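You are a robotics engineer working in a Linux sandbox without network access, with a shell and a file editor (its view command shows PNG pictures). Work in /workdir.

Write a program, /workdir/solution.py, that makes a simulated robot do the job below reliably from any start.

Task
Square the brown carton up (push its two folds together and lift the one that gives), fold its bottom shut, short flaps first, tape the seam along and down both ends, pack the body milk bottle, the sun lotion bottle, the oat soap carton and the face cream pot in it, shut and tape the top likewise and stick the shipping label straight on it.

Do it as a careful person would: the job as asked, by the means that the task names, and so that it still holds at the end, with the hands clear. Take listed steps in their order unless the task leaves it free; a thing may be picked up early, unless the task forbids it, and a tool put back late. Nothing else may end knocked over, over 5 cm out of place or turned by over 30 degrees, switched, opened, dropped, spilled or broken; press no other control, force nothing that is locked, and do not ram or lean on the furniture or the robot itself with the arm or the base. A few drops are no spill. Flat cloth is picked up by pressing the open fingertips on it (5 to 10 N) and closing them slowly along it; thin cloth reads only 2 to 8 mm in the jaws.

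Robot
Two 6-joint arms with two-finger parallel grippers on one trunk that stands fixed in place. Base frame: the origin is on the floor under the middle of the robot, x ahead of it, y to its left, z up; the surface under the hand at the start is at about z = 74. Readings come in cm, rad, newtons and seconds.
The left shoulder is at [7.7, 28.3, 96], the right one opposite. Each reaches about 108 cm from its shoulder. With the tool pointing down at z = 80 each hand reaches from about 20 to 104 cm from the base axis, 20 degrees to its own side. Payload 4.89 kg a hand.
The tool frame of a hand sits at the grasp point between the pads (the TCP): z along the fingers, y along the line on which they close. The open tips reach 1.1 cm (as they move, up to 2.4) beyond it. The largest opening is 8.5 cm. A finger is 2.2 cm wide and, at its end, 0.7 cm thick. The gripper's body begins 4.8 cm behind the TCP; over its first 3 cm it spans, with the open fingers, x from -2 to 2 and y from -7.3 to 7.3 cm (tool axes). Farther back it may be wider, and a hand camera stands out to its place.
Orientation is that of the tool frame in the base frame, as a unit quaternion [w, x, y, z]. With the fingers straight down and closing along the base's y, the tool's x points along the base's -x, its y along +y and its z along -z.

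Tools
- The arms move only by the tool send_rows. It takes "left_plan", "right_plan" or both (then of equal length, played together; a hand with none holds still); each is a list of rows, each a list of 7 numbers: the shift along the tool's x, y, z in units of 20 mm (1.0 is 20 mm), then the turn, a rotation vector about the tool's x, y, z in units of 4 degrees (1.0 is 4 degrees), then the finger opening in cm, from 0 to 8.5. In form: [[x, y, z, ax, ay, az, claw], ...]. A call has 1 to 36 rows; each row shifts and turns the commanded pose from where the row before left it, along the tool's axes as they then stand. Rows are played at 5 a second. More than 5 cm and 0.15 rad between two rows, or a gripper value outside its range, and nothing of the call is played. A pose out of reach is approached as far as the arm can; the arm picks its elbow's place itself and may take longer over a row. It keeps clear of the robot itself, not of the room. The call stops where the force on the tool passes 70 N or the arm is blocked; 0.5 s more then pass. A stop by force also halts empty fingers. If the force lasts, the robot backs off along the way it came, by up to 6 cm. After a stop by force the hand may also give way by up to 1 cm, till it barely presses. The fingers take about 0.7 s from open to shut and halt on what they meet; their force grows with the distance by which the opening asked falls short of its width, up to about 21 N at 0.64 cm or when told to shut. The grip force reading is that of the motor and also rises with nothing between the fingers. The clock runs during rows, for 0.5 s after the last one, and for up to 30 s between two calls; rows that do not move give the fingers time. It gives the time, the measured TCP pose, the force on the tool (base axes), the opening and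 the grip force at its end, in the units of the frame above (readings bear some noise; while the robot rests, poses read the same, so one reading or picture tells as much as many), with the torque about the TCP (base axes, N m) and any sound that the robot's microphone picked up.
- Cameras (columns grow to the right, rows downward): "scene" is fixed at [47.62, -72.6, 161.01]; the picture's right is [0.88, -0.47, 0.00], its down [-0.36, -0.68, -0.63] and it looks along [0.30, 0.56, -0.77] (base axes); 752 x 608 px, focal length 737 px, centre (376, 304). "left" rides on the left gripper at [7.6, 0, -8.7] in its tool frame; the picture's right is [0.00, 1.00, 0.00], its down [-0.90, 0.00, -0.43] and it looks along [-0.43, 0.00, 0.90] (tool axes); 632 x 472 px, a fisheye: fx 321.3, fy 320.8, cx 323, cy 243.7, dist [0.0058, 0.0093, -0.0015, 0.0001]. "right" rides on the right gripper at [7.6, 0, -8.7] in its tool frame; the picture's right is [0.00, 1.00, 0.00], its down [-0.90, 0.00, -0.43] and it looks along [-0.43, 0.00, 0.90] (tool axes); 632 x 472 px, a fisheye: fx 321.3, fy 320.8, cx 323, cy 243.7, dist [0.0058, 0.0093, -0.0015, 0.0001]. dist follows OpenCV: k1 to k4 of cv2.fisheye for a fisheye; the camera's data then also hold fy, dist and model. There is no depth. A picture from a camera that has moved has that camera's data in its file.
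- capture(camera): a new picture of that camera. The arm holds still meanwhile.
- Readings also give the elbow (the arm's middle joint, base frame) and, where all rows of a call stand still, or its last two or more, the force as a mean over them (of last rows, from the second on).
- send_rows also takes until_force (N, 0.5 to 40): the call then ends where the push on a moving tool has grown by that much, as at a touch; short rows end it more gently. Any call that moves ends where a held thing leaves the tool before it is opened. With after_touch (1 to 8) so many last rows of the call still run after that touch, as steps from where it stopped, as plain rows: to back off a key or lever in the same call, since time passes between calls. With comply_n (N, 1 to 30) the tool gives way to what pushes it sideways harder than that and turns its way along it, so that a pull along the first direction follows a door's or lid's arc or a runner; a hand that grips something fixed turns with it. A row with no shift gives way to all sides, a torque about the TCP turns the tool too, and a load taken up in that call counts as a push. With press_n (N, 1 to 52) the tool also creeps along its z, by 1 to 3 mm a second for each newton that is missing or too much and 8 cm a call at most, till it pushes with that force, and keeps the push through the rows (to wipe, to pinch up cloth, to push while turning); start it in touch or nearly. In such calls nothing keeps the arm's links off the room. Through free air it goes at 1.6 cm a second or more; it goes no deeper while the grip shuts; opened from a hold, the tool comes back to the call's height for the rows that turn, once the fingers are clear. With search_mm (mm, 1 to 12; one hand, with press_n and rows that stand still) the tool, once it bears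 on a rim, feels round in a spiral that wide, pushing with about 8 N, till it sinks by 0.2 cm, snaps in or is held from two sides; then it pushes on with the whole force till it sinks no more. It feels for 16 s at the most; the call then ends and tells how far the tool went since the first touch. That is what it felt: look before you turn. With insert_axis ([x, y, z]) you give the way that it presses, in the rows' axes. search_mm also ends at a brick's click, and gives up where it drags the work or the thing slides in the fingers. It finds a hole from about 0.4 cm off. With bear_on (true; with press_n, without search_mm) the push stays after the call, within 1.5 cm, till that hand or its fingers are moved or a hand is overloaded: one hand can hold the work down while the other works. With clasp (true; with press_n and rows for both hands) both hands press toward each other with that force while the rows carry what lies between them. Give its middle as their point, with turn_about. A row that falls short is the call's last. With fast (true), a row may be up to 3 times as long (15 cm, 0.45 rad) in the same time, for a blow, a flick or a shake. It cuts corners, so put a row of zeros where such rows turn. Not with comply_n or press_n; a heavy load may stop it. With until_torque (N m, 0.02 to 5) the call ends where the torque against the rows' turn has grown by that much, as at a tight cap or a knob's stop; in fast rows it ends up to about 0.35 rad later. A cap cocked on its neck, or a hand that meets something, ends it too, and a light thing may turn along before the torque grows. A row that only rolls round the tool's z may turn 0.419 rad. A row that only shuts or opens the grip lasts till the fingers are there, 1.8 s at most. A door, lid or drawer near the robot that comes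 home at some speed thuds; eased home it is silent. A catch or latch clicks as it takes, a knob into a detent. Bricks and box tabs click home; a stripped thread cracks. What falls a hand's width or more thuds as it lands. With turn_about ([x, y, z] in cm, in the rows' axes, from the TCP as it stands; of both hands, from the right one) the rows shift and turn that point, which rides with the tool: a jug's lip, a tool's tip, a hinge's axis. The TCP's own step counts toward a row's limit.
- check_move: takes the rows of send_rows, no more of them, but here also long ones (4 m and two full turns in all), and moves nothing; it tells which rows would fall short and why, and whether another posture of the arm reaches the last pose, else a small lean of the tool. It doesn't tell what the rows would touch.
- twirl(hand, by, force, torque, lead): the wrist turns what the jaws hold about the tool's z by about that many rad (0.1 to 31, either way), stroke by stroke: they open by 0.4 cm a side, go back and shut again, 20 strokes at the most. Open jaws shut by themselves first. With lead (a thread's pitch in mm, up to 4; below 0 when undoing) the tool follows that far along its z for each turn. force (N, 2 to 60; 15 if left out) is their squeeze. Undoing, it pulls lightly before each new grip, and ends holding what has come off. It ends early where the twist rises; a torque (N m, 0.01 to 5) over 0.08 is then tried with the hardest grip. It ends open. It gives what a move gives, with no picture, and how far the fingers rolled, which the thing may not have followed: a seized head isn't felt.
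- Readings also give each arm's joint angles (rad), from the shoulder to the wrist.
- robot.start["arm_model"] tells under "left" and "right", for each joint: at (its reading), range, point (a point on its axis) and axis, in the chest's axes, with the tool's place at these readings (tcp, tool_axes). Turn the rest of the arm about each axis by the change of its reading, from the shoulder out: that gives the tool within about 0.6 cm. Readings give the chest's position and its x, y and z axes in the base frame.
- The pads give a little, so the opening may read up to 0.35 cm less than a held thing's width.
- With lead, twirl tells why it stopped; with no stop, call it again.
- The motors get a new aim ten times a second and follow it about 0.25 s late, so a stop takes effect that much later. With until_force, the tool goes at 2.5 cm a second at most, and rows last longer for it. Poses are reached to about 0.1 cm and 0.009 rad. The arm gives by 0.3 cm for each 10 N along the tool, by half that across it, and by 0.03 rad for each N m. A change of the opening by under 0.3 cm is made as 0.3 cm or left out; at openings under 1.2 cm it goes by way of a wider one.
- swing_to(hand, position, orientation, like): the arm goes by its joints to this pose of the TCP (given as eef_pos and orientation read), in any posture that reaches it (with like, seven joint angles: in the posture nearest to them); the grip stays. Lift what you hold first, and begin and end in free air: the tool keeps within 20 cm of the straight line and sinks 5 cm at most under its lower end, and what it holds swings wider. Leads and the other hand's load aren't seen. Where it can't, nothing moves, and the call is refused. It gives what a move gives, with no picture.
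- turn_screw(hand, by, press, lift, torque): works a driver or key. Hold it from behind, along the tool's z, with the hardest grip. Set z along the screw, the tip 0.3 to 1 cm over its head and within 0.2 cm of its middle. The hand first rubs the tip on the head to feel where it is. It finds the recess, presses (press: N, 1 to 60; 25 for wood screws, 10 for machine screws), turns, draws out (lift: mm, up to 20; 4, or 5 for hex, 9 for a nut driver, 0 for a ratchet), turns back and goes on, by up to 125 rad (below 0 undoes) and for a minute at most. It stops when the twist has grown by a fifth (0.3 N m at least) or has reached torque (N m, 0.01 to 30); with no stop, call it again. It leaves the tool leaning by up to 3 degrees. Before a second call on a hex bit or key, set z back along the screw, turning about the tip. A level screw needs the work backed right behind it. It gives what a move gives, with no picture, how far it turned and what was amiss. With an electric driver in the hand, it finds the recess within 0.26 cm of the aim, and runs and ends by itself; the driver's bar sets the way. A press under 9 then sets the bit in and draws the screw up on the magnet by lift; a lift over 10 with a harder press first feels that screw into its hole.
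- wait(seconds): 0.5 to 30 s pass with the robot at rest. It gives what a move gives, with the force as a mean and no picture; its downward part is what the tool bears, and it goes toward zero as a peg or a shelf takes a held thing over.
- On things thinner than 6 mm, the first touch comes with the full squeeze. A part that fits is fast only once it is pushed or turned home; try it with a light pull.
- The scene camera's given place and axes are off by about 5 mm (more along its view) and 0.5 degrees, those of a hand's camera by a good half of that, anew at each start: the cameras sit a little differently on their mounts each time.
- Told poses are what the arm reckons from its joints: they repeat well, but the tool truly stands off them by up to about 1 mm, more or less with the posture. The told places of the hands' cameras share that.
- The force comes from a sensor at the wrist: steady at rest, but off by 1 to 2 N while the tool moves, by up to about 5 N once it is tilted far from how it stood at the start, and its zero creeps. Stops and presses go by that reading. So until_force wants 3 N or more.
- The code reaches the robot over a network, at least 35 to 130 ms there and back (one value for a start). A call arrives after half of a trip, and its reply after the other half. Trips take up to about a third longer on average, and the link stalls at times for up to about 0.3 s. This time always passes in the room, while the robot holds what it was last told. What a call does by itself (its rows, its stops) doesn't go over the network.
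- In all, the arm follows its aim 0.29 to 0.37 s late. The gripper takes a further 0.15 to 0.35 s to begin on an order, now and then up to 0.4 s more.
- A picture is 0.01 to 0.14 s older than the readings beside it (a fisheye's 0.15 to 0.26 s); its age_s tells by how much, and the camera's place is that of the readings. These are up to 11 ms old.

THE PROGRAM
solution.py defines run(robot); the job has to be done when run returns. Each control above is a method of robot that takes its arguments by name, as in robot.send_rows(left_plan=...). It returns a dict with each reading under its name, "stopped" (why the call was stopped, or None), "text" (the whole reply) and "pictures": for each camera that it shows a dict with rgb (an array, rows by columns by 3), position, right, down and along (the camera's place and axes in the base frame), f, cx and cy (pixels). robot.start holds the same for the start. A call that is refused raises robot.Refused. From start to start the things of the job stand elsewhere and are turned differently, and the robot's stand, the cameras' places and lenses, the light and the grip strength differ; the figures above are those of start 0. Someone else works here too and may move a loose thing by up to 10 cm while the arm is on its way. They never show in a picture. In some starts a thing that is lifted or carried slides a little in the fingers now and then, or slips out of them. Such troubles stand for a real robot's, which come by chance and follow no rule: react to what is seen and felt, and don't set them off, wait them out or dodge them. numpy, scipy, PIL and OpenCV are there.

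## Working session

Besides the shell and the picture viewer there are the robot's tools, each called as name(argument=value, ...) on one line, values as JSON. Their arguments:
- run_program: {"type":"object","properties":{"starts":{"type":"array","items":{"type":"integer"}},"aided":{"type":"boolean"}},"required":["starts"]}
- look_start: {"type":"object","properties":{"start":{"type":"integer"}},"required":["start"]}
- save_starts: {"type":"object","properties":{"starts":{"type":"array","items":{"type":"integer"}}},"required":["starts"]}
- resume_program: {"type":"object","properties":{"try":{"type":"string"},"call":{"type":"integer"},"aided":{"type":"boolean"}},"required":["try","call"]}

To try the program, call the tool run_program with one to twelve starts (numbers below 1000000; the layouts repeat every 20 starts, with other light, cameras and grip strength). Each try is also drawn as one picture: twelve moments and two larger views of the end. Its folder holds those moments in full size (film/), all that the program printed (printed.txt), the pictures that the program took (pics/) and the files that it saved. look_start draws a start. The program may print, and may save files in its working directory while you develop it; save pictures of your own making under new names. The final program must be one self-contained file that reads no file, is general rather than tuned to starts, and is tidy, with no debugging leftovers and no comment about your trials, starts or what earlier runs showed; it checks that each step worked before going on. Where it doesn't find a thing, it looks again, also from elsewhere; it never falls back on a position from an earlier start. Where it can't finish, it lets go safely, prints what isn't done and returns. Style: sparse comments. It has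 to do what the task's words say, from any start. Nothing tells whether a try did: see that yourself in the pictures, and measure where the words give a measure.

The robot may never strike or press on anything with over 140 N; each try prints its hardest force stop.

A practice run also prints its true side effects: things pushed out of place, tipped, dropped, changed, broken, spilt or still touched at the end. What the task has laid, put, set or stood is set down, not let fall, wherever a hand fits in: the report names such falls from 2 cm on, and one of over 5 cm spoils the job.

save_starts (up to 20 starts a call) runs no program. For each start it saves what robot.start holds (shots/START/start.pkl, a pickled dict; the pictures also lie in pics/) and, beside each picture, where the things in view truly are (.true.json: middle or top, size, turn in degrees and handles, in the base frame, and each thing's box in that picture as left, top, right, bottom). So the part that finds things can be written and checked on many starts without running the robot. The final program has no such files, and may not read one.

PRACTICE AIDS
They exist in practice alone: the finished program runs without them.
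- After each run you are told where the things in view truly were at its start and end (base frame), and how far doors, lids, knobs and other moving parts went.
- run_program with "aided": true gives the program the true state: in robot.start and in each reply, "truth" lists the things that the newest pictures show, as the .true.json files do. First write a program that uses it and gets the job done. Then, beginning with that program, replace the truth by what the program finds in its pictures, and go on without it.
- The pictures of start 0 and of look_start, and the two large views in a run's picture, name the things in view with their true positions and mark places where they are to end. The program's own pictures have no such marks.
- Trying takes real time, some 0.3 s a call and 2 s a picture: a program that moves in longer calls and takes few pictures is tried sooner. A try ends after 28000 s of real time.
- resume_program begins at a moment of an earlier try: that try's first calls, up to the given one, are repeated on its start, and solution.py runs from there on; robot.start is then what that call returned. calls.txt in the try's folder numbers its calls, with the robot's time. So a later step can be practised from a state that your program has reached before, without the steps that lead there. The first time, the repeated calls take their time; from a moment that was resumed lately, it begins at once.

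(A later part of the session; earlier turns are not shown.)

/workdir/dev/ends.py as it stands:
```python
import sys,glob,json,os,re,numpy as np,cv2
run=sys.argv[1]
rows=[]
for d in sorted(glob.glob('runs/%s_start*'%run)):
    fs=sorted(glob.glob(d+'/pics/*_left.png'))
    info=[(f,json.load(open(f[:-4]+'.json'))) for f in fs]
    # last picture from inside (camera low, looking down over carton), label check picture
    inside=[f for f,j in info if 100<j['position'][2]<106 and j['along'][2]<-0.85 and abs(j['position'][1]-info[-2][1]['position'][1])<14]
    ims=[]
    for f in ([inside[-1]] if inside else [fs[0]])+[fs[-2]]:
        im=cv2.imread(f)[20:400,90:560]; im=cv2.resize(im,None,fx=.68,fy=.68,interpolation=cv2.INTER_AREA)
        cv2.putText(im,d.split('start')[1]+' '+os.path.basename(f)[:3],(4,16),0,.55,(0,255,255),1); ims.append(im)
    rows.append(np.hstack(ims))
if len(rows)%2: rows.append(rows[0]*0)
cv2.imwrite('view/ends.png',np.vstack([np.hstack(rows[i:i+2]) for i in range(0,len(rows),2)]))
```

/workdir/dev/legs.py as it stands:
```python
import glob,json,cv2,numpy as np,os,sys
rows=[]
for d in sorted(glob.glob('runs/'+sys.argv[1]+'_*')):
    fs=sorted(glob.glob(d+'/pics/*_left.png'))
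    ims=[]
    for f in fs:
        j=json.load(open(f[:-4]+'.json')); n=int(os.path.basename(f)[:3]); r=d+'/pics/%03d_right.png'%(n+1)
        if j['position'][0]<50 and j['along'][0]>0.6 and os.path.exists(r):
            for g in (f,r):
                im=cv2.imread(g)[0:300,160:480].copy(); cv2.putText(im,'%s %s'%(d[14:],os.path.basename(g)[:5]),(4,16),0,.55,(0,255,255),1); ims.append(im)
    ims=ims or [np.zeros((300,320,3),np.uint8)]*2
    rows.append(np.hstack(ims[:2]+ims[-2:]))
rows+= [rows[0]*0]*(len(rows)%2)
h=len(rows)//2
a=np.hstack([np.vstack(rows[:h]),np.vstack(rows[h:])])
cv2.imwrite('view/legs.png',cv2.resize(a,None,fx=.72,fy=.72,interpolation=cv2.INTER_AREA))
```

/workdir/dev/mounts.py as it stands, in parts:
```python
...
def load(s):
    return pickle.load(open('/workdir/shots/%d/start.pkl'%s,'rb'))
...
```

run_program(starts=[250,251,252,253,254,255,256,257,258,259])

```text
start 250: the program ran to its end; ended at 898 s after 405 calls; force stops 0; side effects: none; picture: runs/064_start250/film.png
truly, at the start (base frame, cm): brown carton middle [74.5, 9.0, 74.2], turned -75.0 degrees; body milk bottle middle [87.5, 38.9, 75.7], turned -98.0 degrees; brown carton inside top [70.2, 7.8, 81.8], turned -75.0 degrees; sun lotion bottle middle [86.3, 30.6, 75.7], turned -98.0 degrees; oat soap carton middle [73.6, 40.9, 75.9], turned -98.0 degrees; face cream pot middle [72.4, 32.6, 76.4], turned -98.0 degrees; shipping label middle [77.5, -46.6, 81.5], turned -119.0 degrees; brown carton back bottom flap middle [69.9, -7.8, 75.1], turned to 0.0 degrees (shut 90.0, open 0.0); brown carton right bottom flap middle [71.2, -11.1, 74.4], turned to -0.0 degrees (shut 90.0, open 0.0); brown carton back wall middle [78.5, -5.5, 75.1],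 turned to 178.0 degrees (shut 90.0, open 0.0); brown carton right wall middle [79.4, -8.9, 74.4], turned to 2.0 degrees (shut 90.0, open 0.0); red tape gun middle [77.5, -30.3, 76.9], turned 0.0 degrees; brown carton front bottom flap middle [66.0, 6.7, 74.2], turned to 0.0 degrees (shut 90.0, open 0.0); brown carton right top flap middle [87.6, -6.6, 74.4], turned to -0.0 degrees (shut 90.0, open 0.0); brown carton back top flap middle [87.0, -3.1, 75.1], turned to 0.0 degrees (shut 90.0, open 0.0); brown carton left bottom flap middle [65.4, 10.2, 74.8], turned to 0.0 degrees (shut 90.0, open 0.0)
truly, at the end (base frame, cm): brown carton middle [68.9, -7.4, 79.2], turned 159.0 degrees; shipping label middle [70.6, -3.4, 84.5], turned -109.0 degrees; brown carton front top flap middle [70.3, -3.8, 84.3], turned to 90.2 degrees (shut 90.0, open 0.0); brown carton back top flap middle [72.4, 3.6, 84.3], turned to 90.2 degrees (shut 90.0, open 0.0); brown carton left top flap middle [78.2, -2.9, 83.9], turned to 89.9 degrees (shut 90.0, open 0.0); brown carton right top flap middle [64.5, 2.6, 83.9], turned to 89.9 degrees (shut 90.0, open 0.0); brown carton back wall middle [73.8, 7.2, 79.2], turned to 92.5 degrees (shut 90.0, open 0.0); red tape gun middle [77.7, -30.3, 76.9], turned 0.0 degrees; brown carton left wall middle [81.8, -4.1, 79.2], turned to 87.5 degrees (shut 90.0, open 0.0); brown carton right wall middle [60.9, 3.9, 79.2], turned to 87.5 degrees (shut 90.0, open 0.0)
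truly, parts that move: brown carton back bottom flap turns from 90 (shut) to 0 (open) degrees: 0 at the start, 0 to 90.3 on the way, 90 at the end; brown carton right bottom flap turns from 90 (shut) to 0 (open) degrees: -0 at the start, -0 to 150.4 on the way, 89.7 at the end; brown carton back wall turns from 90 (shut) to 0 (open) degrees: 178 at the start, 45 to 178 on the way, 92.5 at the end; brown carton right wall turns from 90 (shut) to 0 (open) degrees: 2 at the start, 2 to 135 on the way, 87.5 at the end; brown carton front bottom flap turns from 90 (shut) to 0 (open) degrees: 0 at the start, 0 to 90.3 on the way, 90 at the end; brown carton right top flap turns from 90 (shut) to 0 (open) degrees: -0 at the start, -0 to 145.6 on the way, 89.9 at the end; brown carton back top flap turns from 90 (shut) to 0 (open) degrees: 0 at the start, -105.4 to 90.3 on the way, 90.2 at the end; brown carton left bottom flap turns from 90 (shut) to 0 (open) degrees: 0 at the start, -0.1 to 149.4 on the way, 89.7 at the end
The carton is packed, taped and labelled.

start 251: the program ran to its end; ended at 885 s after 418 calls; force stops 0; side effects: none; picture: runs/064_start251/film.png
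truly, at the start (base frame, cm): brown carton middle [64.4, 2.9, 74.2], turned -17.0 degrees; body milk bottle middle [72.9, 33.1, 75.7], turned 118.0 degrees; brown carton inside top [63.1, -1.4, 81.8], turned -17.0 degrees; sun lotion bottle middle [68.9, 40.6, 75.7], turned 118.0 degrees; oat soap carton middle [85.3, 39.7, 75.9], turned 118.0 degrees; face cream pot middle [81.3, 47.2, 76.4], turned 118.0 degrees; shipping label middle [64.6, -43.8, 81.5], turned -111.0 degrees; red tape gun middle [75.4, -24.7, 76.9], turned 21.0 degrees; brown carton back bottom flap middle [76.2, -9.9, 75.1], turned to 0.0 degrees (shut 90.0, open 0.0); brown carton front bottom flap middle [61.8, -5.6, 74.2], turned to 0.0 degrees (shut 90.0, open 0.0); brown carton right bottom flap middle [79.7, -10.5, 74.4], turned to -0.0 degrees (shut 90.0, open 0.0); brown carton left bottom flap middle [58.6, -4.2, 74.8], turned to 0.0 degrees (shut 90.0, open 0.0); label feeder middle [67.0, -44.7, 77.7], turned -111.0 degrees; yellow kit tray middle [76.7, 39.9, 74.9], turned 118.0 degrees; brown carton back wall middle [78.7, -1.4, 75.1], turned to 178.0 degrees (shut 90.0, open 0.0); brown carton left wall middle [61.0, 3.9, 74.8], turned to 2.0 degrees (shut 90.0, open 0.0)
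truly, at the end (base frame, cm): brown carton middle [59.0, -7.3, 79.2], turned 161.0 degrees; shipping label middle [60.6, -2.9, 84.5], turned -110.0 degrees; brown carton back top flap middle [62.5, 3.7, 84.3], turned to 90.2 degrees (shut 90.0, open 0.0); brown carton left top flap middle [68.3, -2.4, 83.9], turned to 89.9 degrees (shut 90.0, open 0.0); brown carton front top flap middle [60.3, -3.7, 84.3], turned to 90.2 degrees (shut 90.0, open 0.0); red tape gun middle [75.8, -24.4, 76.9], turned 22.0 degrees; brown carton back wall middle [63.8, 7.4, 79.2], turned to 91.3 degrees (shut 90.0, open 0.0); brown carton left wall middle [72.0, -3.6, 79.2], turned to 88.7 degrees (shut 90.0, open 0.0); brown carton right top flap middle [54.5, 2.5, 83.9], turned to 90.0 degrees (shut 90.0, open 0.0)
truly, parts that move: brown carton back bottom flap turns from 90 (shut) to 0 (open) degrees: 0 at the start, 0 to 90.3 on the way, 90 at the end; brown carton front bottom flap turns from 90 (shut) to 0 (open) degrees: 0 at the start, 0 to 90.3 on the way, 90 at the end; brown carton right bottom flap turns from 90 (shut) to 0 (open) degrees: -0 at the start, -0.4 to 148.7 on the way, 89.7 at the end; brown carton left bottom flap turns from 90 (shut) to 0 (open) degrees: 0 at the start, -0.3 to 148.7 on the way, 89.7 at the end; brown carton back wall turns from 90 (shut) to 0 (open) degrees: 178 at the start, 45 to 178 on the way, 91.3 at the end; brown carton left wall turns from 90 (shut) to 0 (open) degrees: 2 at the start, 2 to 135 on the way, 88.7 at the end; brown carton front top flap turns from 90 (shut) to 0 (open) degrees: 0 at the start, -105.8 to 90.3 on the way, 90.2 at the end; brown carton left top flap turns from 90 (shut) to 0 (open) degrees: 0 at the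 start, 0 to 147 on the way, 89.9 at the end
The carton is packed, taped and labelled.

start 252: the program ran to its end; ended at 872 s after 408 calls; force stops 0; side effects: none; picture: runs/064_start252/film.png
truly, at the start (base frame, cm): brown carton middle [68.0, 2.2, 74.2], turned -66.0 degrees; body milk bottle middle [74.5, 43.0, 75.7], turned 27.0 degrees; brown carton inside top [63.9, 0.4, 81.8], turned -66.0 degrees; sun lotion bottle middle [82.0, 46.8, 75.7], turned 27.0 degrees; oat soap carton middle [80.9, 30.5, 75.9], turned 27.0 degrees; face cream pot middle [88.4, 34.3, 76.4], turned 27.0 degrees; shipping label middle [69.8, -46.6, 81.5], turned -110.0 degrees; brown carton back bottom flap middle [66.0, -15.1, 75.1], turned to 0.0 degrees (shut 90.0, open 0.0); brown carton back wall middle [74.1, -11.5, 75.1], turned to 178.0 degrees (shut 90.0, open 0.0); red tape gun middle [79.6, -28.5, 76.9], turned -2.0 degrees; yellow kit tray middle [81.3, 39.0, 74.9], turned 27.0 degrees; brown carton front bottom flap middle [59.9, -1.4, 74.2], turned to 0.0 degrees (shut 90.0, open 0.0); brown carton back top flap middle [82.2, -7.9, 75.1], turned to 0.0 degrees (shut 90.0, open 0.0); label feeder middle [72.1, -47.4, 77.7], turned -110.0 degrees; brown carton left bottom flap middle [58.8, 2.0, 74.8], turned to 0.0 degrees (shut 90.0, open 0.0); brown carton left wall middle [66.6, 5.4, 74.8], turned to 2.0 degrees (shut 90.0, open 0.0)
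truly, at the end (base frame, cm): brown carton middle [62.4, -7.0, 79.2], turned 160.0 degrees; shipping label middle [64.1, -2.7, 84.5], turned -110.0 degrees; brown carton back top flap middle [65.7, 4.1, 84.3], turned to 90.2 degrees (shut 90.0, open 0.0); brown carton left top flap middle [71.6, -2.3, 83.9], turned to 90.0 degrees (shut 90.0, open 0.0); brown carton front top flap middle [63.7, -3.4, 84.3], turned to 90.3 degrees (shut 90.0, open 0.0); brown carton right top flap middle [57.8, 3.0, 83.9], turned to 90.0 degrees (shut 90.0, open 0.0); brown carton back wall middle [67.0, 7.7, 79.2], turned to 92.6 degrees (shut 90.0, open 0.0); red tape gun middle [79.7, -28.2, 76.9], turned -1.0 degrees; brown carton left wall middle [75.3, -3.4, 79.2], turned to 87.4 degrees (shut 90.0, open 0.0)
truly, parts that move: brown carton back bottom flap turns from 90 (shut) to 0 (open) degrees: 0 at the start, 0 to 90.3 on the way, 90 at the end; brown carton back wall turns from 90 (shut) to 0 (open) degrees: 178 at the start, 45 to 178 on the way, 92.6 at the end; brown carton front bottom flap turns from 90 (shut) to 0 (open) degrees: 0 at the start, 0 to 90.3 on the way, 90 at the end; brown carton back top flap turns from 90 (shut) to 0 (open) degrees: 0 at the start, -105.7 to 90.3 on the way, 90.2 at the end; brown carton left bottom flap turns from 90 (shut) to 0 (open) degrees: 0 at the start, -0.4 to 149.3 on the way, 89.7 at the end; brown carton left wall turns from 90 (shut) to 0 (open) degrees: 2 at the start, 2 to 135 on the way, 87.4 at the end; brown carton left top flap turns from 90 (shut) to 0 (open) degrees: 0 at the start, 0 to 147.6 on the way, 90 at the end; brown carton front top flap turns from 90 (shut) to 0 (open) degrees: 0 at the start, -106.2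 to 90.3 on the way, 90.3 at the end
The carton is packed, taped and labelled.

start 253: the program ran to its end; ended at 851 s after 414 calls; force stops 0; side effects: none; picture: runs/064_start253/film.png
truly, at the start (base frame, cm): body milk bottle middle [71.8, 36.1, 75.7], turned -152.0 degrees; brown carton inside top [66.0, 8.9, 81.8], turned -111.0 degrees; sun lotion bottle middle [64.4, 32.2, 75.7], turned -152.0 degrees; oat soap carton middle [65.2, 48.5, 75.9], turned -152.0 degrees; face cream pot middle [57.8, 44.6, 76.4], turned -152.0 degrees; shipping label middle [66.9, -48.3, 81.5], turned -92.0 degrees; yellow kit tray middle [65.0, 39.9, 74.9], turned -152.0 degrees; brown carton back bottom flap middle [56.6, -3.6, 75.1], turned to 0.0 degrees (shut 90.0, open 0.0); brown carton left bottom flap middle [63.5, 13.6, 74.8], turned to 0.0 degrees (shut 90.0, open 0.0); brown carton right bottom flap middle [55.7, -7.0, 74.4], turned to -0.0 degrees (shut 90.0, open 0.0); brown carton back wall middle [64.9, -6.7, 75.1], turned to 178.0 degrees (shut 90.0, open 0.0); brown carton right wall middle [63.7, -10.0, 74.4], turned to 2.0 degrees (shut 90.0, open 0.0); brown carton front bottom flap middle [61.9, 10.5, 74.2], turned to 0.0 degrees (shut 90.0, open 0.0); brown carton back top flap middle [73.2, -9.8, 75.1], turned to 0.0 degrees (shut 90.0, open 0.0); brown carton right top flap middle [71.6, -13.0, 74.4], turned to -0.0 degrees (shut 90.0, open 0.0); brown carton left wall middle [71.4, 10.6, 74.8], turned to 2.0 degrees (shut 90.0, open 0.0)
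truly, at the end (base frame, cm): brown carton middle [57.4, -6.6, 79.2], turned 159.0 degrees; shipping label middle [58.9, -2.1, 84.5], turned -110.0 degrees; brown carton back top flap middle [60.9, 4.4, 84.3], turned to 90.3 degrees (shut 90.0, open 0.0); brown carton left top flap middle [66.7, -2.1, 83.9], turned to 90.0 degrees (shut 90.0, open 0.0); brown carton front top flap middle [58.8, -3.0, 84.3], turned to 90.2 degrees (shut 90.0, open 0.0); brown carton back wall middle [62.2, 8.0, 79.2], turned to 92.5 degrees (shut 90.0, open 0.0); red tape gun middle [64.9, -30.4, 76.9], turned -6.0 degrees; brown carton left wall middle [70.3, -3.2, 79.2], turned to 87.5 degrees (shut 90.0, open 0.0); brown carton right top flap middle [53.0, 3.4, 83.9], turned to 90.0 degrees (shut 90.0, open 0.0)
truly, parts that move: brown carton back bottom flap turns from 90 (shut) to 0 (open) degrees: 0 at the start, 0 to 90.3 on the way, 90 at the end; brown carton left bottom flap turns from 90 (shut) to 0 (open) degrees: 0 at the start, -0.4 to 149.5 on the way, 89.7 at the end; brown carton right bottom flap turns from 90 (shut) to 0 (open) degrees: -0 at the start, -0 to 149.7 on the way, 89.7 at the end; brown carton back wall turns from 90 (shut) to 0 (open) degrees: 178 at the start, 45 to 178 on the way, 92.5 at the end; brown carton right wall turns from 90 (shut) to 0 (open) degrees: 2 at the start, 2 to 135 on the way, 87.5 at the end; brown carton front bottom flap turns from 90 (shut) to 0 (open) degrees: 0 at the start, 0 to 90.3 on the way, 90 at the end; brown carton back top flap turns from 90 (shut) to 0 (open) degrees: 0 at the start, -106.7 to 90.3 on the way, 90.3 at the end; brown carton right top flap turns from 90 (shut) to 0 (open) degrees: -0 at the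 start, -0 to 147.2 on the way, 90 at the end
The carton is packed, taped and labelled.

start 254: the program ran to its end; ended at 940 s after 449 calls; force stops 0; side effects: none; picture: runs/064_start254/film.png
truly, at the start (base frame, cm): brown carton middle [62.6, 3.7, 74.2], turned -127.0 degrees; body milk bottle middle [64.3, 30.5, 75.7], turned 81.0 degrees; brown carton inside top [59.0, 6.4, 81.8], turned -127.0 degrees; sun lotion bottle middle [65.6, 38.8, 75.7], turned 81.0 degrees; oat soap carton middle [78.2, 28.3, 75.9], turned 81.0 degrees; face cream pot middle [79.5, 36.6, 76.4], turned 81.0 degrees; shipping label middle [63.9, -44.1, 81.5], turned -127.0 degrees; brown carton back wall middle [53.6, -8.3, 75.1], turned to 178.0 degrees (shut 90.0, open 0.0); brown carton back top flap middle [60.8, -13.6, 75.1], turned to 0.0 degrees (shut 90.0, open 0.0); brown carton back bottom flap middle [46.5, -3.1, 75.1], turned to 0.0 degrees (shut 90.0, open 0.0); brown carton right bottom flap middle [44.7, -6.1, 74.4], turned to -0.0 degrees (shut 90.0, open 0.0); red tape gun middle [65.0, -27.3, 76.9], turned -9.0 degrees; brown carton front top flap middle [69.7, -1.6, 74.2], turned to 0.0 degrees (shut 90.0, open 0.0); brown carton left wall middle [64.7, 6.5, 74.8], turned to 2.0 degrees (shut 90.0, open 0.0); brown carton left top flap middle [71.5, 1.5, 74.8], turned to 0.0 degrees (shut 90.0, open 0.0); brown carton front bottom flap middle [55.4, 9.0, 74.2], turned to 0.0 degrees (shut 90.0, open 0.0)
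truly, at the end (base frame, cm): brown carton middle [57.6, -6.6, 79.2], turned 159.0 degrees; shipping label middle [59.2, -2.2, 84.5], turned -110.0 degrees; brown carton back top flap middle [61.1, 4.4, 84.3], turned to 90.3 degrees (shut 90.0, open 0.0); brown carton left top flap middle [66.9, -2.0, 83.9], turned to 90.0 degrees (shut 90.0, open 0.0); brown carton front top flap middle [58.9, -3.0, 84.3], turned to 90.3 degrees (shut 90.0, open 0.0); brown carton back wall middle [62.4, 8.0, 79.2], turned to 92.5 degrees (shut 90.0, open 0.0); brown carton right top flap middle [53.2, 3.4, 83.9], turned to 90.8 degrees (shut 90.0, open 0.0); red tape gun middle [66.3, -27.5, 76.9], turned -9.0 degrees; brown carton left wall middle [70.5, -3.2, 79.2], turned to 87.5 degrees (shut 90.0, open 0.0)
truly, parts that move: brown carton back wall turns from 90 (shut) to 0 (open) degrees: 178 at the start, 45 to 178 on the way, 92.5 at the end; brown carton back top flap turns from 90 (shut) to 0 (open) degrees: 0 at the start, -105.6 to 90.4 on the way, 90.3 at the end; brown carton back bottom flap turns from 90 (shut) to 0 (open) degrees: 0 at the start, 0 to 90.3 on the way, 90 at the end; brown carton right bottom flap turns from 90 (shut) to 0 (open) degrees: -0 at the start, -0.2 to 149.6 on the way, 89.7 at the end; brown carton front top flap turns from 90 (shut) to 0 (open) degrees: 0 at the start, -106 to 90.3 on the way, 90.3 at the end; brown carton left wall turns from 90 (shut) to 0 (open) degrees: 2 at the start, 2 to 135 on the way, 87.5 at the end; brown carton left top flap turns from 90 (shut) to 0 (open) degrees: 0 at the start, 0 to 146.7 on the way, 90 at the end; brown carton front bottom flap turns from 90 (shut) to 0 (open) degrees: 0 at the start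, 0 to 90.3 on the way, 90 at the end
Trying again: the thing slipped out of the fingers
The carton is packed, taped and labelled.

start 255: the program ran to its end; ended at 887 s after 416 calls; force stops 0; side effects: none; picture: runs/064_start255/film.png
truly, at the start (base frame, cm): brown carton middle [68.7, 20.7, 74.2], turned -86.0 degrees; body milk bottle middle [74.7, 42.4, 75.7], turned -179.0 degrees; brown carton inside top [64.3, 20.4, 81.8], turned -86.0 degrees; sun lotion bottle middle [66.3, 42.2, 75.7], turned -179.0 degrees; oat soap carton middle [74.5, 56.4, 75.9], turned -179.0 degrees; face cream pot middle [66.1, 56.3, 76.4], turned -179.0 degrees; shipping label middle [61.3, -32.3, 81.5], turned -108.0 degrees; brown carton back bottom flap middle [60.8, 5.1, 75.1], turned to 0.0 degrees (shut 90.0, open 0.0); brown carton back wall middle [69.7, 5.7, 75.1], turned to 178.0 degrees (shut 90.0, open 0.0); red tape gun middle [74.5, -11.4, 76.9], turned -7.0 degrees; brown carton back top flap middle [78.6, 6.3, 75.1], turned to 0.0 degrees (shut 90.0, open 0.0); label feeder middle [63.6, -33.1, 77.7], turned -108.0 degrees; yellow kit tray middle [70.4, 48.8, 74.9], turned -179.0 degrees; brown carton front bottom flap middle [59.9, 20.1, 74.2], turned to 0.0 degrees (shut 90.0, open 0.0); brown carton left bottom flap middle [60.0, 23.6, 74.8], turned to 0.0 degrees (shut 90.0, open 0.0); brown carton left wall middle [68.5, 24.2, 74.8], turned to 2.0 degrees (shut 90.0, open 0.0)
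truly, at the end (base frame, cm): brown carton middle [58.8, 1.4, 79.2], turned 157.0 degrees; shipping label middle [60.4, 5.5, 84.5], turned -112.0 degrees; brown carton back top flap middle [62.6, 12.2, 84.3], turned to 90.3 degrees (shut 90.0, open 0.0); brown carton left top flap middle [68.2, 5.6, 83.9], turned to 90.0 degrees (shut 90.0, open 0.0); brown carton front top flap middle [60.2, 4.9, 84.3], turned to 90.3 degrees (shut 90.0, open 0.0); brown carton right top flap middle [54.7, 11.5, 83.9], turned to 90.0 degrees (shut 90.0, open 0.0); brown carton back wall middle [64.1, 15.8, 79.2], turned to 92.3 degrees (shut 90.0, open 0.0); brown carton left wall middle [71.8, 4.3, 79.2], turned to 87.7 degrees (shut 90.0, open 0.0); red tape gun middle [74.5, -11.6, 76.9], turned -8.0 degrees; label feeder middle [63.6, -33.1, 77.7], turned -108.0 degrees; brown carton right wall middle [51.1, 12.9, 79.2], turned to 87.7 degrees (shut 90.0, open 0.0)
truly, parts that move: brown carton back bottom flap turns from 90 (shut) to 0 (open) degrees: 0 at the start, 0 to 90.4 on the way, 90 at the end; brown carton back wall turns from 90 (shut) to 0 (open) degrees: 178 at the start, 45 to 178 on the way, 92.3 at the end; brown carton back top flap turns from 90 (shut) to 0 (open) degrees: 0 at the start, -106.5 to 90.3 on the way, 90.3 at the end; brown carton front bottom flap turns from 90 (shut) to 0 (open) degrees: 0 at the start, 0 to 90.4 on the way, 90 at the end; brown carton left bottom flap turns from 90 (shut) to 0 (open) degrees: 0 at the start, -0.1 to 152.4 on the way, 89.7 at the end; brown carton left wall turns from 90 (shut) to 0 (open) degrees: 2 at the start, 2 to 135 on the way, 87.7 at the end; brown carton left top flap turns from 90 (shut) to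 0 (open) degrees: 0 at the start, 0 to 146.3 on the way, 90 at the end; brown carton front top flap turns from 90 (shut) to 0 (open) degrees: 0 at the start, -104.8 to 90.3 on the way, 90.3 at the end
The carton is packed, taped and labelled.

start 256: the program ran to its end; ended at 909 s after 435 calls; force stops 0; side effects: none; picture: runs/064_start256/film.png
truly, at the start (base frame, cm): brown carton middle [58.9, 8.6, 74.2], turned -12.0 degrees; body milk bottle middle [50.2, 44.4, 75.7], turned -1.0 degrees; brown carton inside top [57.9, 4.2, 81.8], turned -12.0 degrees; sun lotion bottle middle [58.6, 44.3, 75.7], turned -1.0 degrees; oat soap carton middle [49.9, 30.4, 75.9], turned -1.0 degrees; face cream pot middle [58.3, 30.2, 76.4], turned -1.0 degrees; shipping label middle [56.8, -47.2, 81.5], turned -120.0 degrees; brown carton left bottom flap middle [53.6, 1.0, 74.8], turned to 0.0 degrees (shut 90.0, open 0.0); brown carton front bottom flap middle [57.0, -0.1, 74.2], turned to 0.0 degrees (shut 90.0, open 0.0); brown carton left wall middle [55.4, 9.3, 74.8], turned to 2.0 degrees (shut 90.0, open 0.0); brown carton back bottom flap middle [71.6, -3.3, 75.1], turned to 0.0 degrees (shut 90.0, open 0.0); brown carton right bottom flap middle [75.1, -3.7, 74.4], turned to -0.0 degrees (shut 90.0, open 0.0); brown carton back wall middle [73.5, 5.4, 75.1], turned to 178.0 degrees (shut 90.0, open 0.0); red tape gun middle [67.2, -24.4, 76.9], turned -22.0 degrees; brown carton left top flap middle [57.2, 17.6, 74.8], turned to 0.0 degrees (shut 90.0, open 0.0); yellow kit tray middle [54.3, 37.8, 74.9], turned -1.0 degrees
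truly, at the end (base frame, cm): brown carton middle [57.5, -6.5, 79.2], turned 160.0 degrees; shipping label middle [59.3, -2.3, 84.5], turned -111.0 degrees; brown carton back top flap middle [61.1, 4.5, 84.3], turned to 90.3 degrees (shut 90.0, open 0.0); brown carton left top flap middle [66.8, -1.8, 83.9], turned to 90.0 degrees (shut 90.0, open 0.0); brown carton front top flap middle [58.9, -2.9, 84.3], turned to 90.3 degrees (shut 90.0, open 0.0); red tape gun middle [67.2, -24.1, 76.9], turned -21.0 degrees; brown carton back wall middle [62.4, 8.1, 79.2], turned to 91.9 degrees (shut 90.0, open 0.0); brown carton right top flap middle [53.1, 3.5, 83.9], turned to 90.0 degrees (shut 90.0, open 0.0); brown carton left wall middle [70.5, -3.0, 79.2], turned to 88.1 degrees (shut 90.0, open 0.0)
truly, parts that move: brown carton left bottom flap turns from 90 (shut) to 0 (open) degrees: 0 at the start, -0.4 to 149.3 on the way, 89.7 at the end; brown carton front bottom flap turns from 90 (shut) to 0 (open) degrees: 0 at the start, 0 to 90.3 on the way, 90 at the end; brown carton left wall turns from 90 (shut) to 0 (open) degrees: 2 at the start, 2 to 135 on the way, 88.1 at the end; brown carton back bottom flap turns from 90 (shut) to 0 (open) degrees: 0 at the start, -0.3 to 90.3 on the way, 90 at the end; brown carton right bottom flap turns from 90 (shut) to 0 (open) degrees: -0 at the start, -0.2 to 149.2 on the way, 89.7 at the end; brown carton back wall turns from 90 (shut) to 0 (open) degrees: 178 at the start, 45 to 178 on the way, 91.9 at the end; brown carton left top flap turns from 90 (shut) to 0 (open) degrees: 0 at the start, 0 to 146.9 on the way, 90 at the end; brown carton back top flap turns from 90 (shut) to 0 (open) degrees: 0 at the start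, -107.2 to 90.3 on the way, 90.3 at the end
The carton is packed, taped and labelled.

start 257: the program ran to its end; ended at 883 s after 426 calls; force stops 0; side effects: none; picture: runs/064_start257/film.png
truly, at the start (base frame, cm): brown carton middle [66.0, 16.7, 74.2], turned 9.0 degrees; body milk bottle middle [86.6, 52.1, 75.7], turned -89.0 degrees; brown carton inside top [66.7, 12.3, 81.8], turned 9.0 degrees; sun lotion bottle middle [86.7, 43.7, 75.7], turned -89.0 degrees; oat soap carton middle [72.6, 52.0, 75.9], turned -89.0 degrees; face cream pot middle [72.7, 43.6, 76.4], turned -89.0 degrees; shipping label middle [65.8, -34.5, 81.5], turned -102.0 degrees; red tape gun middle [72.0, -15.5, 76.9], turned -5.0 degrees; brown carton left bottom flap middle [63.8, 7.8, 74.8], turned to 0.0 degrees (shut 90.0, open 0.0); label feeder middle [68.2, -35.0, 77.7], turned -102.0 degrees; brown carton front bottom flap middle [67.4, 8.0, 74.2], turned to 0.0 degrees (shut 90.0, open 0.0); brown carton left wall middle [62.5, 16.2, 74.8], turned to 2.0 degrees (shut 90.0, open 0.0); brown carton back bottom flap middle [82.2, 10.2, 75.1], turned to 0.0 degrees (shut 90.0, open 0.0); yellow kit tray middle [80.1, 47.9, 74.9], turned -89.0 degrees; brown carton left top flap middle [61.2, 24.6, 74.8], turned to 0.0 degrees (shut 90.0, open 0.0); brown carton front top flap middle [64.7, 25.5, 74.2], turned to 0.0 degrees (shut 90.0, open 0.0)
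truly, at the end (base frame, cm): brown carton middle [58.3, -4.2, 79.2], turned 160.0 degrees; shipping label middle [60.0, 0.1, 84.5], turned -109.0 degrees; brown carton back top flap middle [61.7, 6.8, 84.3], turned to 90.3 degrees (shut 90.0, open 0.0); brown carton left top flap middle [67.6, 0.4, 83.9], turned to 90.0 degrees (shut 90.0, open 0.0); brown carton back wall middle [63.1, 10.4, 79.2], turned to 92.6 degrees (shut 90.0, open 0.0); brown carton front top flap middle [59.7, -0.6, 84.3], turned to 90.3 degrees (shut 90.0, open 0.0); red tape gun middle [72.3, -15.2, 76.9], turned -6.0 degrees; brown carton right top flap middle [53.8, 5.8, 83.9], turned to 90.0 degrees (shut 90.0, open 0.0); label feeder middle [68.2, -35.0, 77.7], turned -102.0 degrees; brown carton left wall middle [71.2, -0.8, 79.2], turned to 87.4 degrees (shut 90.0, open 0.0)
truly, parts that move: brown carton left bottom flap turns from 90 (shut) to 0 (open) degrees: 0 at the start, -0.4 to 150.2 on the way, 89.7 at the end; brown carton front bottom flap turns from 90 (shut) to 0 (open) degrees: 0 at the start, 0 to 90.3 on the way, 90 at the end; brown carton left wall turns from 90 (shut) to 0 (open) degrees: 2 at the start, 2 to 135 on the way, 87.4 at the end; brown carton back bottom flap turns from 90 (shut) to 0 (open) degrees: 0 at the start, 0 to 90.4 on the way, 90 at the end; brown carton left top flap turns from 90 (shut) to 0 (open) degrees: 0 at the start, 0 to 147.7 on the way, 90 at the end; brown carton front top flap turns from 90 (shut) to 0 (open) degrees: 0 at the start, -106.4 to 90.3 on the way, 90.3 at the end; brown carton back wall turns from 90 (shut) to 0 (open) degrees: 178 at the start, 45 to 178 on the way, 92.6 at the end; brown carton back top flap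 turns from 90 (shut) to 0 (open) degrees: 0 at the start, -105.9 to 90.3 on the way, 90.3 at the end
The carton is packed, taped and labelled.

start 258: the program ran to its end; ended at 891 s after 413 calls; force stops 0; side effects: none; picture: runs/064_start258/film.png
truly, at the start (base frame, cm): brown carton middle [54.8, 6.2, 74.2], turned -90.0 degrees; body milk bottle middle [53.1, 27.8, 75.7], turned 111.0 degrees; brown carton inside top [50.3, 6.2, 81.8], turned -90.0 degrees; sun lotion bottle middle [50.1, 35.7, 75.7], turned 111.0 degrees; oat soap carton middle [66.2, 32.9, 75.9], turned 111.0 degrees; face cream pot middle [63.2, 40.7, 76.4], turned 111.0 degrees; shipping label middle [56.3, -44.0, 81.5], turned -90.0 degrees; brown carton back wall middle [54.8, -8.8, 75.1], turned to 178.0 degrees (shut 90.0, open 0.0); yellow kit tray middle [57.7, 34.1, 74.9], turned 111.0 degrees; brown carton right wall middle [54.8, -12.3, 74.4], turned to 2.0 degrees (shut 90.0, open 0.0); brown carton back top flap middle [63.7, -8.8, 75.1], turned to 0.0 degrees (shut 90.0, open 0.0); brown carton back bottom flap middle [45.9, -8.8, 75.1], turned to 0.0 degrees (shut 90.0, open 0.0); brown carton right top flap middle [63.3, -12.3, 74.4], turned to -0.0 degrees (shut 90.0, open 0.0); brown carton right bottom flap middle [46.3, -12.3, 74.4], turned to -0.0 degrees (shut 90.0, open 0.0); brown carton front top flap middle [63.7, 6.2, 74.2], turned to 0.0 degrees (shut 90.0, open 0.0); brown carton left wall middle [54.8, 9.7, 74.8], turned to 2.0 degrees (shut 90.0, open 0.0)
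truly, at the end (base frame, cm): brown carton middle [57.6, -7.0, 79.2], turned 159.0 degrees; shipping label middle [59.4, -2.6, 84.5], turned -110.0 degrees; brown carton back top flap middle [61.1, 4.0, 84.3], turned to 90.2 degrees (shut 90.0, open 0.0); brown carton left top flap middle [66.9, -2.5, 83.9], turned to 89.9 degrees (shut 90.0, open 0.0); brown carton front top flap middle [59.0, -3.5, 84.3], turned to 90.2 degrees (shut 90.0, open 0.0); brown carton back wall middle [62.5, 7.5, 79.2], turned to 92.4 degrees (shut 90.0, open 0.0); brown carton right top flap middle [53.2, 3.0, 83.9], turned to 89.9 degrees (shut 90.0, open 0.0); red tape gun middle [56.9, -29.3, 76.9], turned -1.0 degrees; brown carton left wall middle [70.5, -3.7, 79.2], turned to 87.6 degrees (shut 90.0, open 0.0)
truly, parts that move: brown carton back wall turns from 90 (shut) to 0 (open) degrees: 178 at the start, 45 to 178 on the way, 92.4 at the end; brown carton right wall turns from 90 (shut) to 0 (open) degrees: 2 at the start, 2 to 135 on the way, 87.6 at the end; brown carton back top flap turns from 90 (shut) to 0 (open) degrees: 0 at the start, -104.5 to 90.3 on the way, 90.2 at the end; brown carton back bottom flap turns from 90 (shut) to 0 (open) degrees: 0 at the start, 0 to 90.3 on the way, 90 at the end; brown carton right top flap turns from 90 (shut) to 0 (open) degrees: -0 at the start, -0 to 146.7 on the way, 89.9 at the end; brown carton right bottom flap turns from 90 (shut) to 0 (open) degrees: -0 at the start, -0 to 149.4 on the way, 89.7 at the end; brown carton front top flap turns from 90 (shut) to 0 (open) degrees: 0 at the start, -107.1 to 90.3 on the way, 90.2 at the end; brown carton left wall turns from 90 (shut) to 0 (open) degrees: 2 at the start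, 2 to 135 on the way, 87.6 at the end
The carton is packed, taped and labelled.

start 259: the program ran to its end; ended at 1084 s after 496 calls; force stops 0; side effects: none; picture: runs/064_start259/film.png
truly, at the start (base frame, cm): brown carton middle [54.8, 6.2, 74.2], turned -90.0 degrees; body milk bottle middle [60.8, 31.9, 75.7], turned 95.0 degrees; brown carton inside top [50.3, 6.2, 81.8], turned -90.0 degrees; sun lotion bottle middle [60.1, 40.3, 75.7], turned 95.0 degrees; oat soap carton middle [74.8, 33.2, 75.9], turned 95.0 degrees; face cream pot middle [74.1, 41.6, 76.4], turned 95.0 degrees; shipping label middle [56.3, -44.0, 81.5], turned -90.0 degrees; brown carton back top flap middle [63.7, -8.8, 75.1], turned to 0.0 degrees (shut 90.0, open 0.0); brown carton back wall middle [54.8, -8.8, 75.1], turned to 178.0 degrees (shut 90.0, open 0.0); brown carton front top flap middle [63.7, 6.2, 74.2], turned to 0.0 degrees (shut 90.0, open 0.0); brown carton left top flap middle [63.3, 9.7, 74.8], turned to 0.0 degrees (shut 90.0, open 0.0); brown carton back bottom flap middle [45.9, -8.8, 75.1], turned to 0.0 degrees (shut 90.0, open 0.0); yellow kit tray middle [67.0, 36.7, 74.9], turned 95.0 degrees; red tape gun middle [56.8, -29.5, 76.9], turned 0.0 degrees; brown carton left wall middle [54.8, 9.7, 74.8], turned to 2.0 degrees (shut 90.0, open 0.0); brown carton front bottom flap middle [45.9, 6.2, 74.2], turned to 0.0 degrees (shut 90.0, open 0.0)
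truly, at the end (base frame, cm): brown carton middle [57.9, -7.2, 79.2], turned 161.0 degrees; shipping label middle [59.5, -2.9, 84.5], turned -110.0 degrees; brown carton back top flap middle [61.1, 3.9, 84.3], turned to 90.2 degrees (shut 90.0, open 0.0); brown carton left top flap middle [67.1, -2.4, 83.9], turned to 89.9 degrees (shut 90.0, open 0.0); brown carton front top flap middle [59.2, -3.6, 84.3], turned to 90.2 degrees (shut 90.0, open 0.0); brown carton back wall middle [62.3, 7.5, 79.2], turned to 92.5 degrees (shut 90.0, open 0.0); brown carton right top flap middle [53.2, 2.7, 83.9], turned to 89.9 degrees (shut 90.0, open 0.0); red tape gun middle [58.3, -29.3, 76.9], turned 1.0 degrees; brown carton left wall middle [70.7, -3.5, 79.2], turned to 87.5 degrees (shut 90.0, open 0.0)
truly, parts that move: brown carton back top flap turns from 90 (shut) to 0 (open) degrees: 0 at the start, -106.1 to 90.3 on the way, 90.2 at the end; brown carton back wall turns from 90 (shut) to 0 (open) degrees: 178 at the start, 45 to 178 on the way, 92.5 at the end; brown carton front top flap turns from 90 (shut) to 0 (open) degrees: 0 at the start, -105.8 to 90.3 on the way, 90.2 at the end; brown carton left top flap turns from 90 (shut) to 0 (open) degrees: 0 at the start, 0 to 146.3 on the way, 89.9 at the end; brown carton back bottom flap turns from 90 (shut) to 0 (open) degrees: 0 at the start, 0 to 90.4 on the way, 90 at the end; brown carton left wall turns from 90 (shut) to 0 (open) degrees: 2 at the start, 2 to 135 on the way, 87.5 at the end; brown carton front bottom flap turns from 90 (shut) to 0 (open) degrees: 0 at the start, 0 to 90.3 on the way, 90 at the end; brown carton left bottom flap turns from 90 (shut) to 0 (open) degrees: 0 at the start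, -0.3 to 148.6 on the way, 89.7 at the end
Trying again: the thing slipped out of the fingers
Trying again: the thing slipped out of the fingers
The carton is packed, taped and labelled.
```

```bash
cd /workdir && python3 dev/ends.py 064; python3 dev/legs.py 064
```

```text
(no output)
```

View /workdir/view/ends.png

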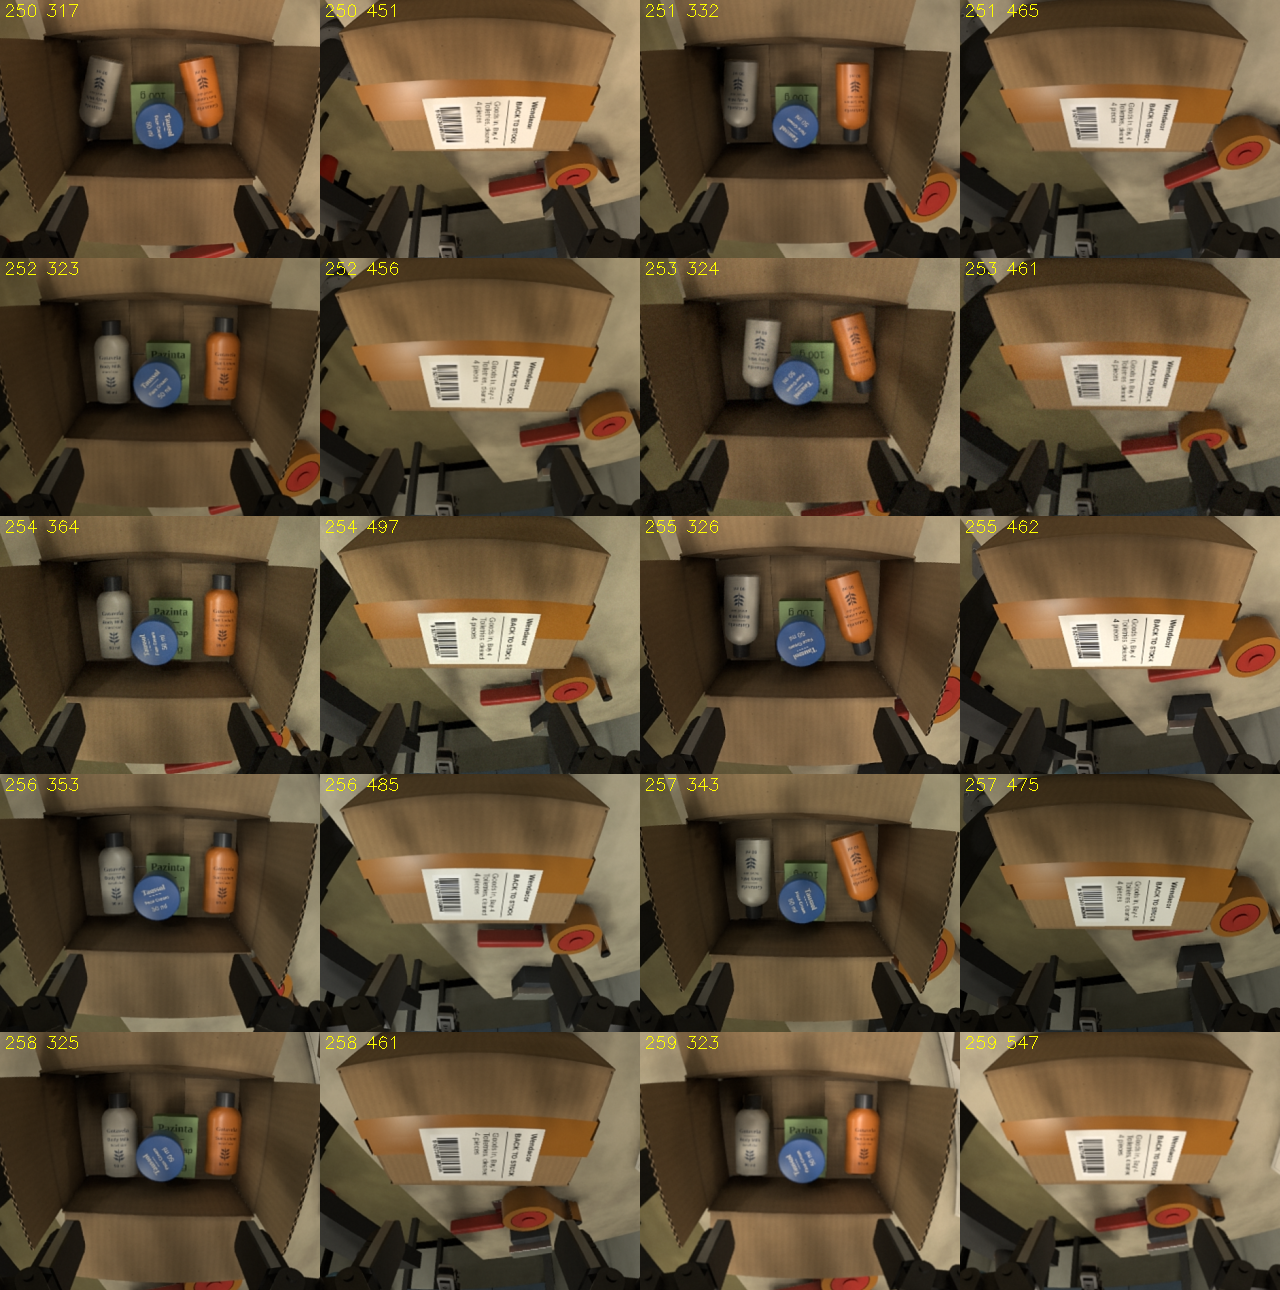

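View /workdir/view/legs.png

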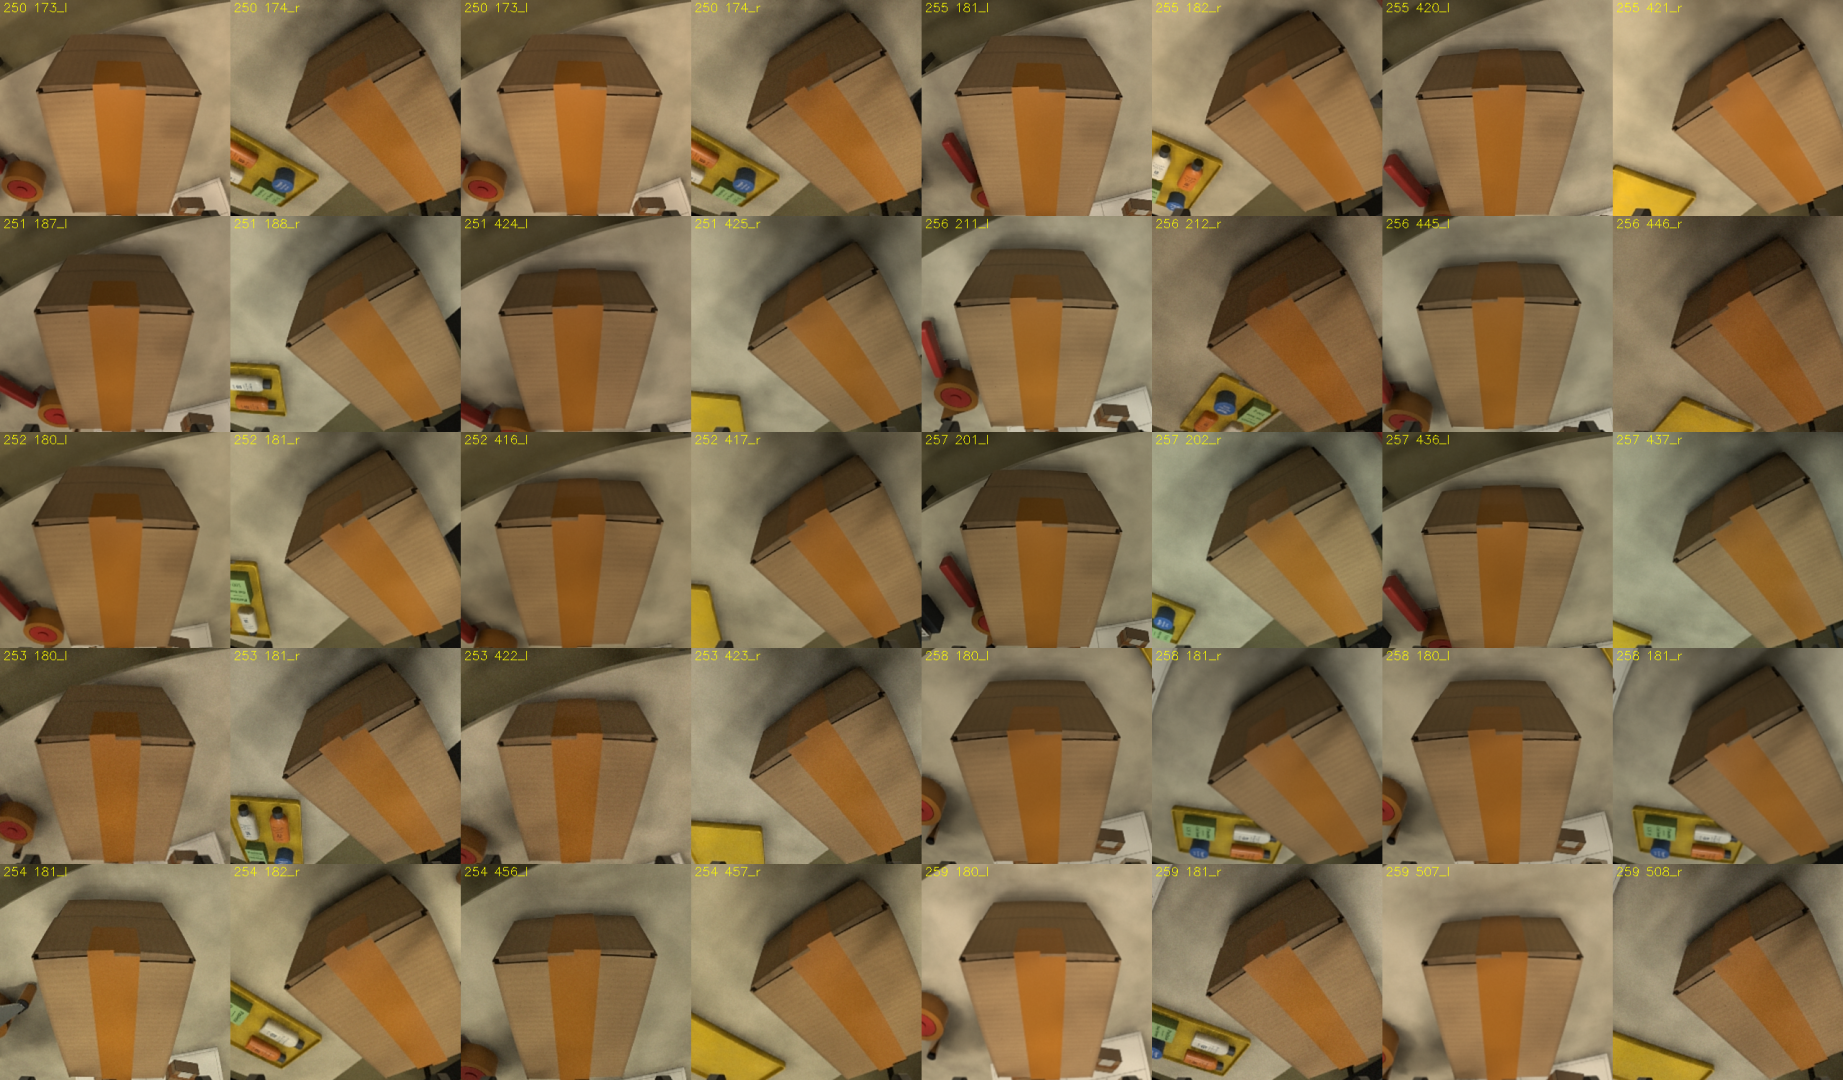

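```bash
cd /workdir && sed -i "s/j\['position'\]\[0\]<50 and j\['along'\]\[0\]>0.6/j['position'][0]<62 and j['along'][0]>0.55/" dev/legs.py && python3 - <<'EOF'
import glob,json,os
for s in (250,258):
    for f in sorted(glob.glob('/workdir/runs/064_start%d/pics/*_left.png'%s)):
        j=json.load(open(f[:-4]+'.json'))
        if j['along'][0]>0.45: print(s,os.path.basename(f),[round(v,1) for v in j['position']],[round(v,2) for v in j['along']])
EOF
python3 dev/legs.py 064; python3 -c "
import cv2
a=cv2.imread('/workdir/view/legs.png'); h=a.shape[0]//5; w=a.shape[1]//2
cv2.imwrite('/workdir/view/t.png',cv2.resize(cv2.vconcat([a[0:h,0:w],a[3*h:4*h,w:2*w]]),None,fx=1.4,fy=1.4))"
```

```text
250 003_left.png [64.0, 22.0, 126.2] [0.47, 0.0, -0.88]
250 008_left.png [64.0, 22.0, 126.2] [0.47, -0.0, -0.88]
250 013_left.png [64.0, 22.1, 126.2] [0.47, 0.0, -0.88]
250 129_left.png [49.5, 6.3, 97.5] [0.76, -0.26, -0.59]
250 132_left.png [49.5, 6.3, 97.5] [0.76, -0.26, -0.59]
250 173_left.png [48.0, 7.5, 110.5] [0.72, -0.26, -0.64]
250 371_left.png [52.8, 6.4, 90.0] [0.76, -0.28, -0.59]
250 374_left.png [52.8, 6.4, 90.0] [0.76, -0.28, -0.59]
250 412_left.png [50.9, 7.5, 103.0] [0.72, -0.27, -0.63]
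250 454_left.png [64.2, 22.0, 126.3] [0.47, -0.0, -0.88]
258 138_left.png [41.0, 7.3, 97.6] [0.75, -0.3, -0.59]
258 142_left.png [41.0, 7.3, 97.6] [0.75, -0.3, -0.59]
258 180_left.png [39.3, 8.4, 110.4] [0.72, -0.29, -0.63]
258 379_left.png [41.6, 7.0, 90.2] [0.75, -0.29, -0.59]
258 382_left.png [41.6, 7.0, 90.2] [0.75, -0.29, -0.59]
258 419_left.png [39.8, 7.9, 103.0] [0.72, -0.27, -0.64]
```

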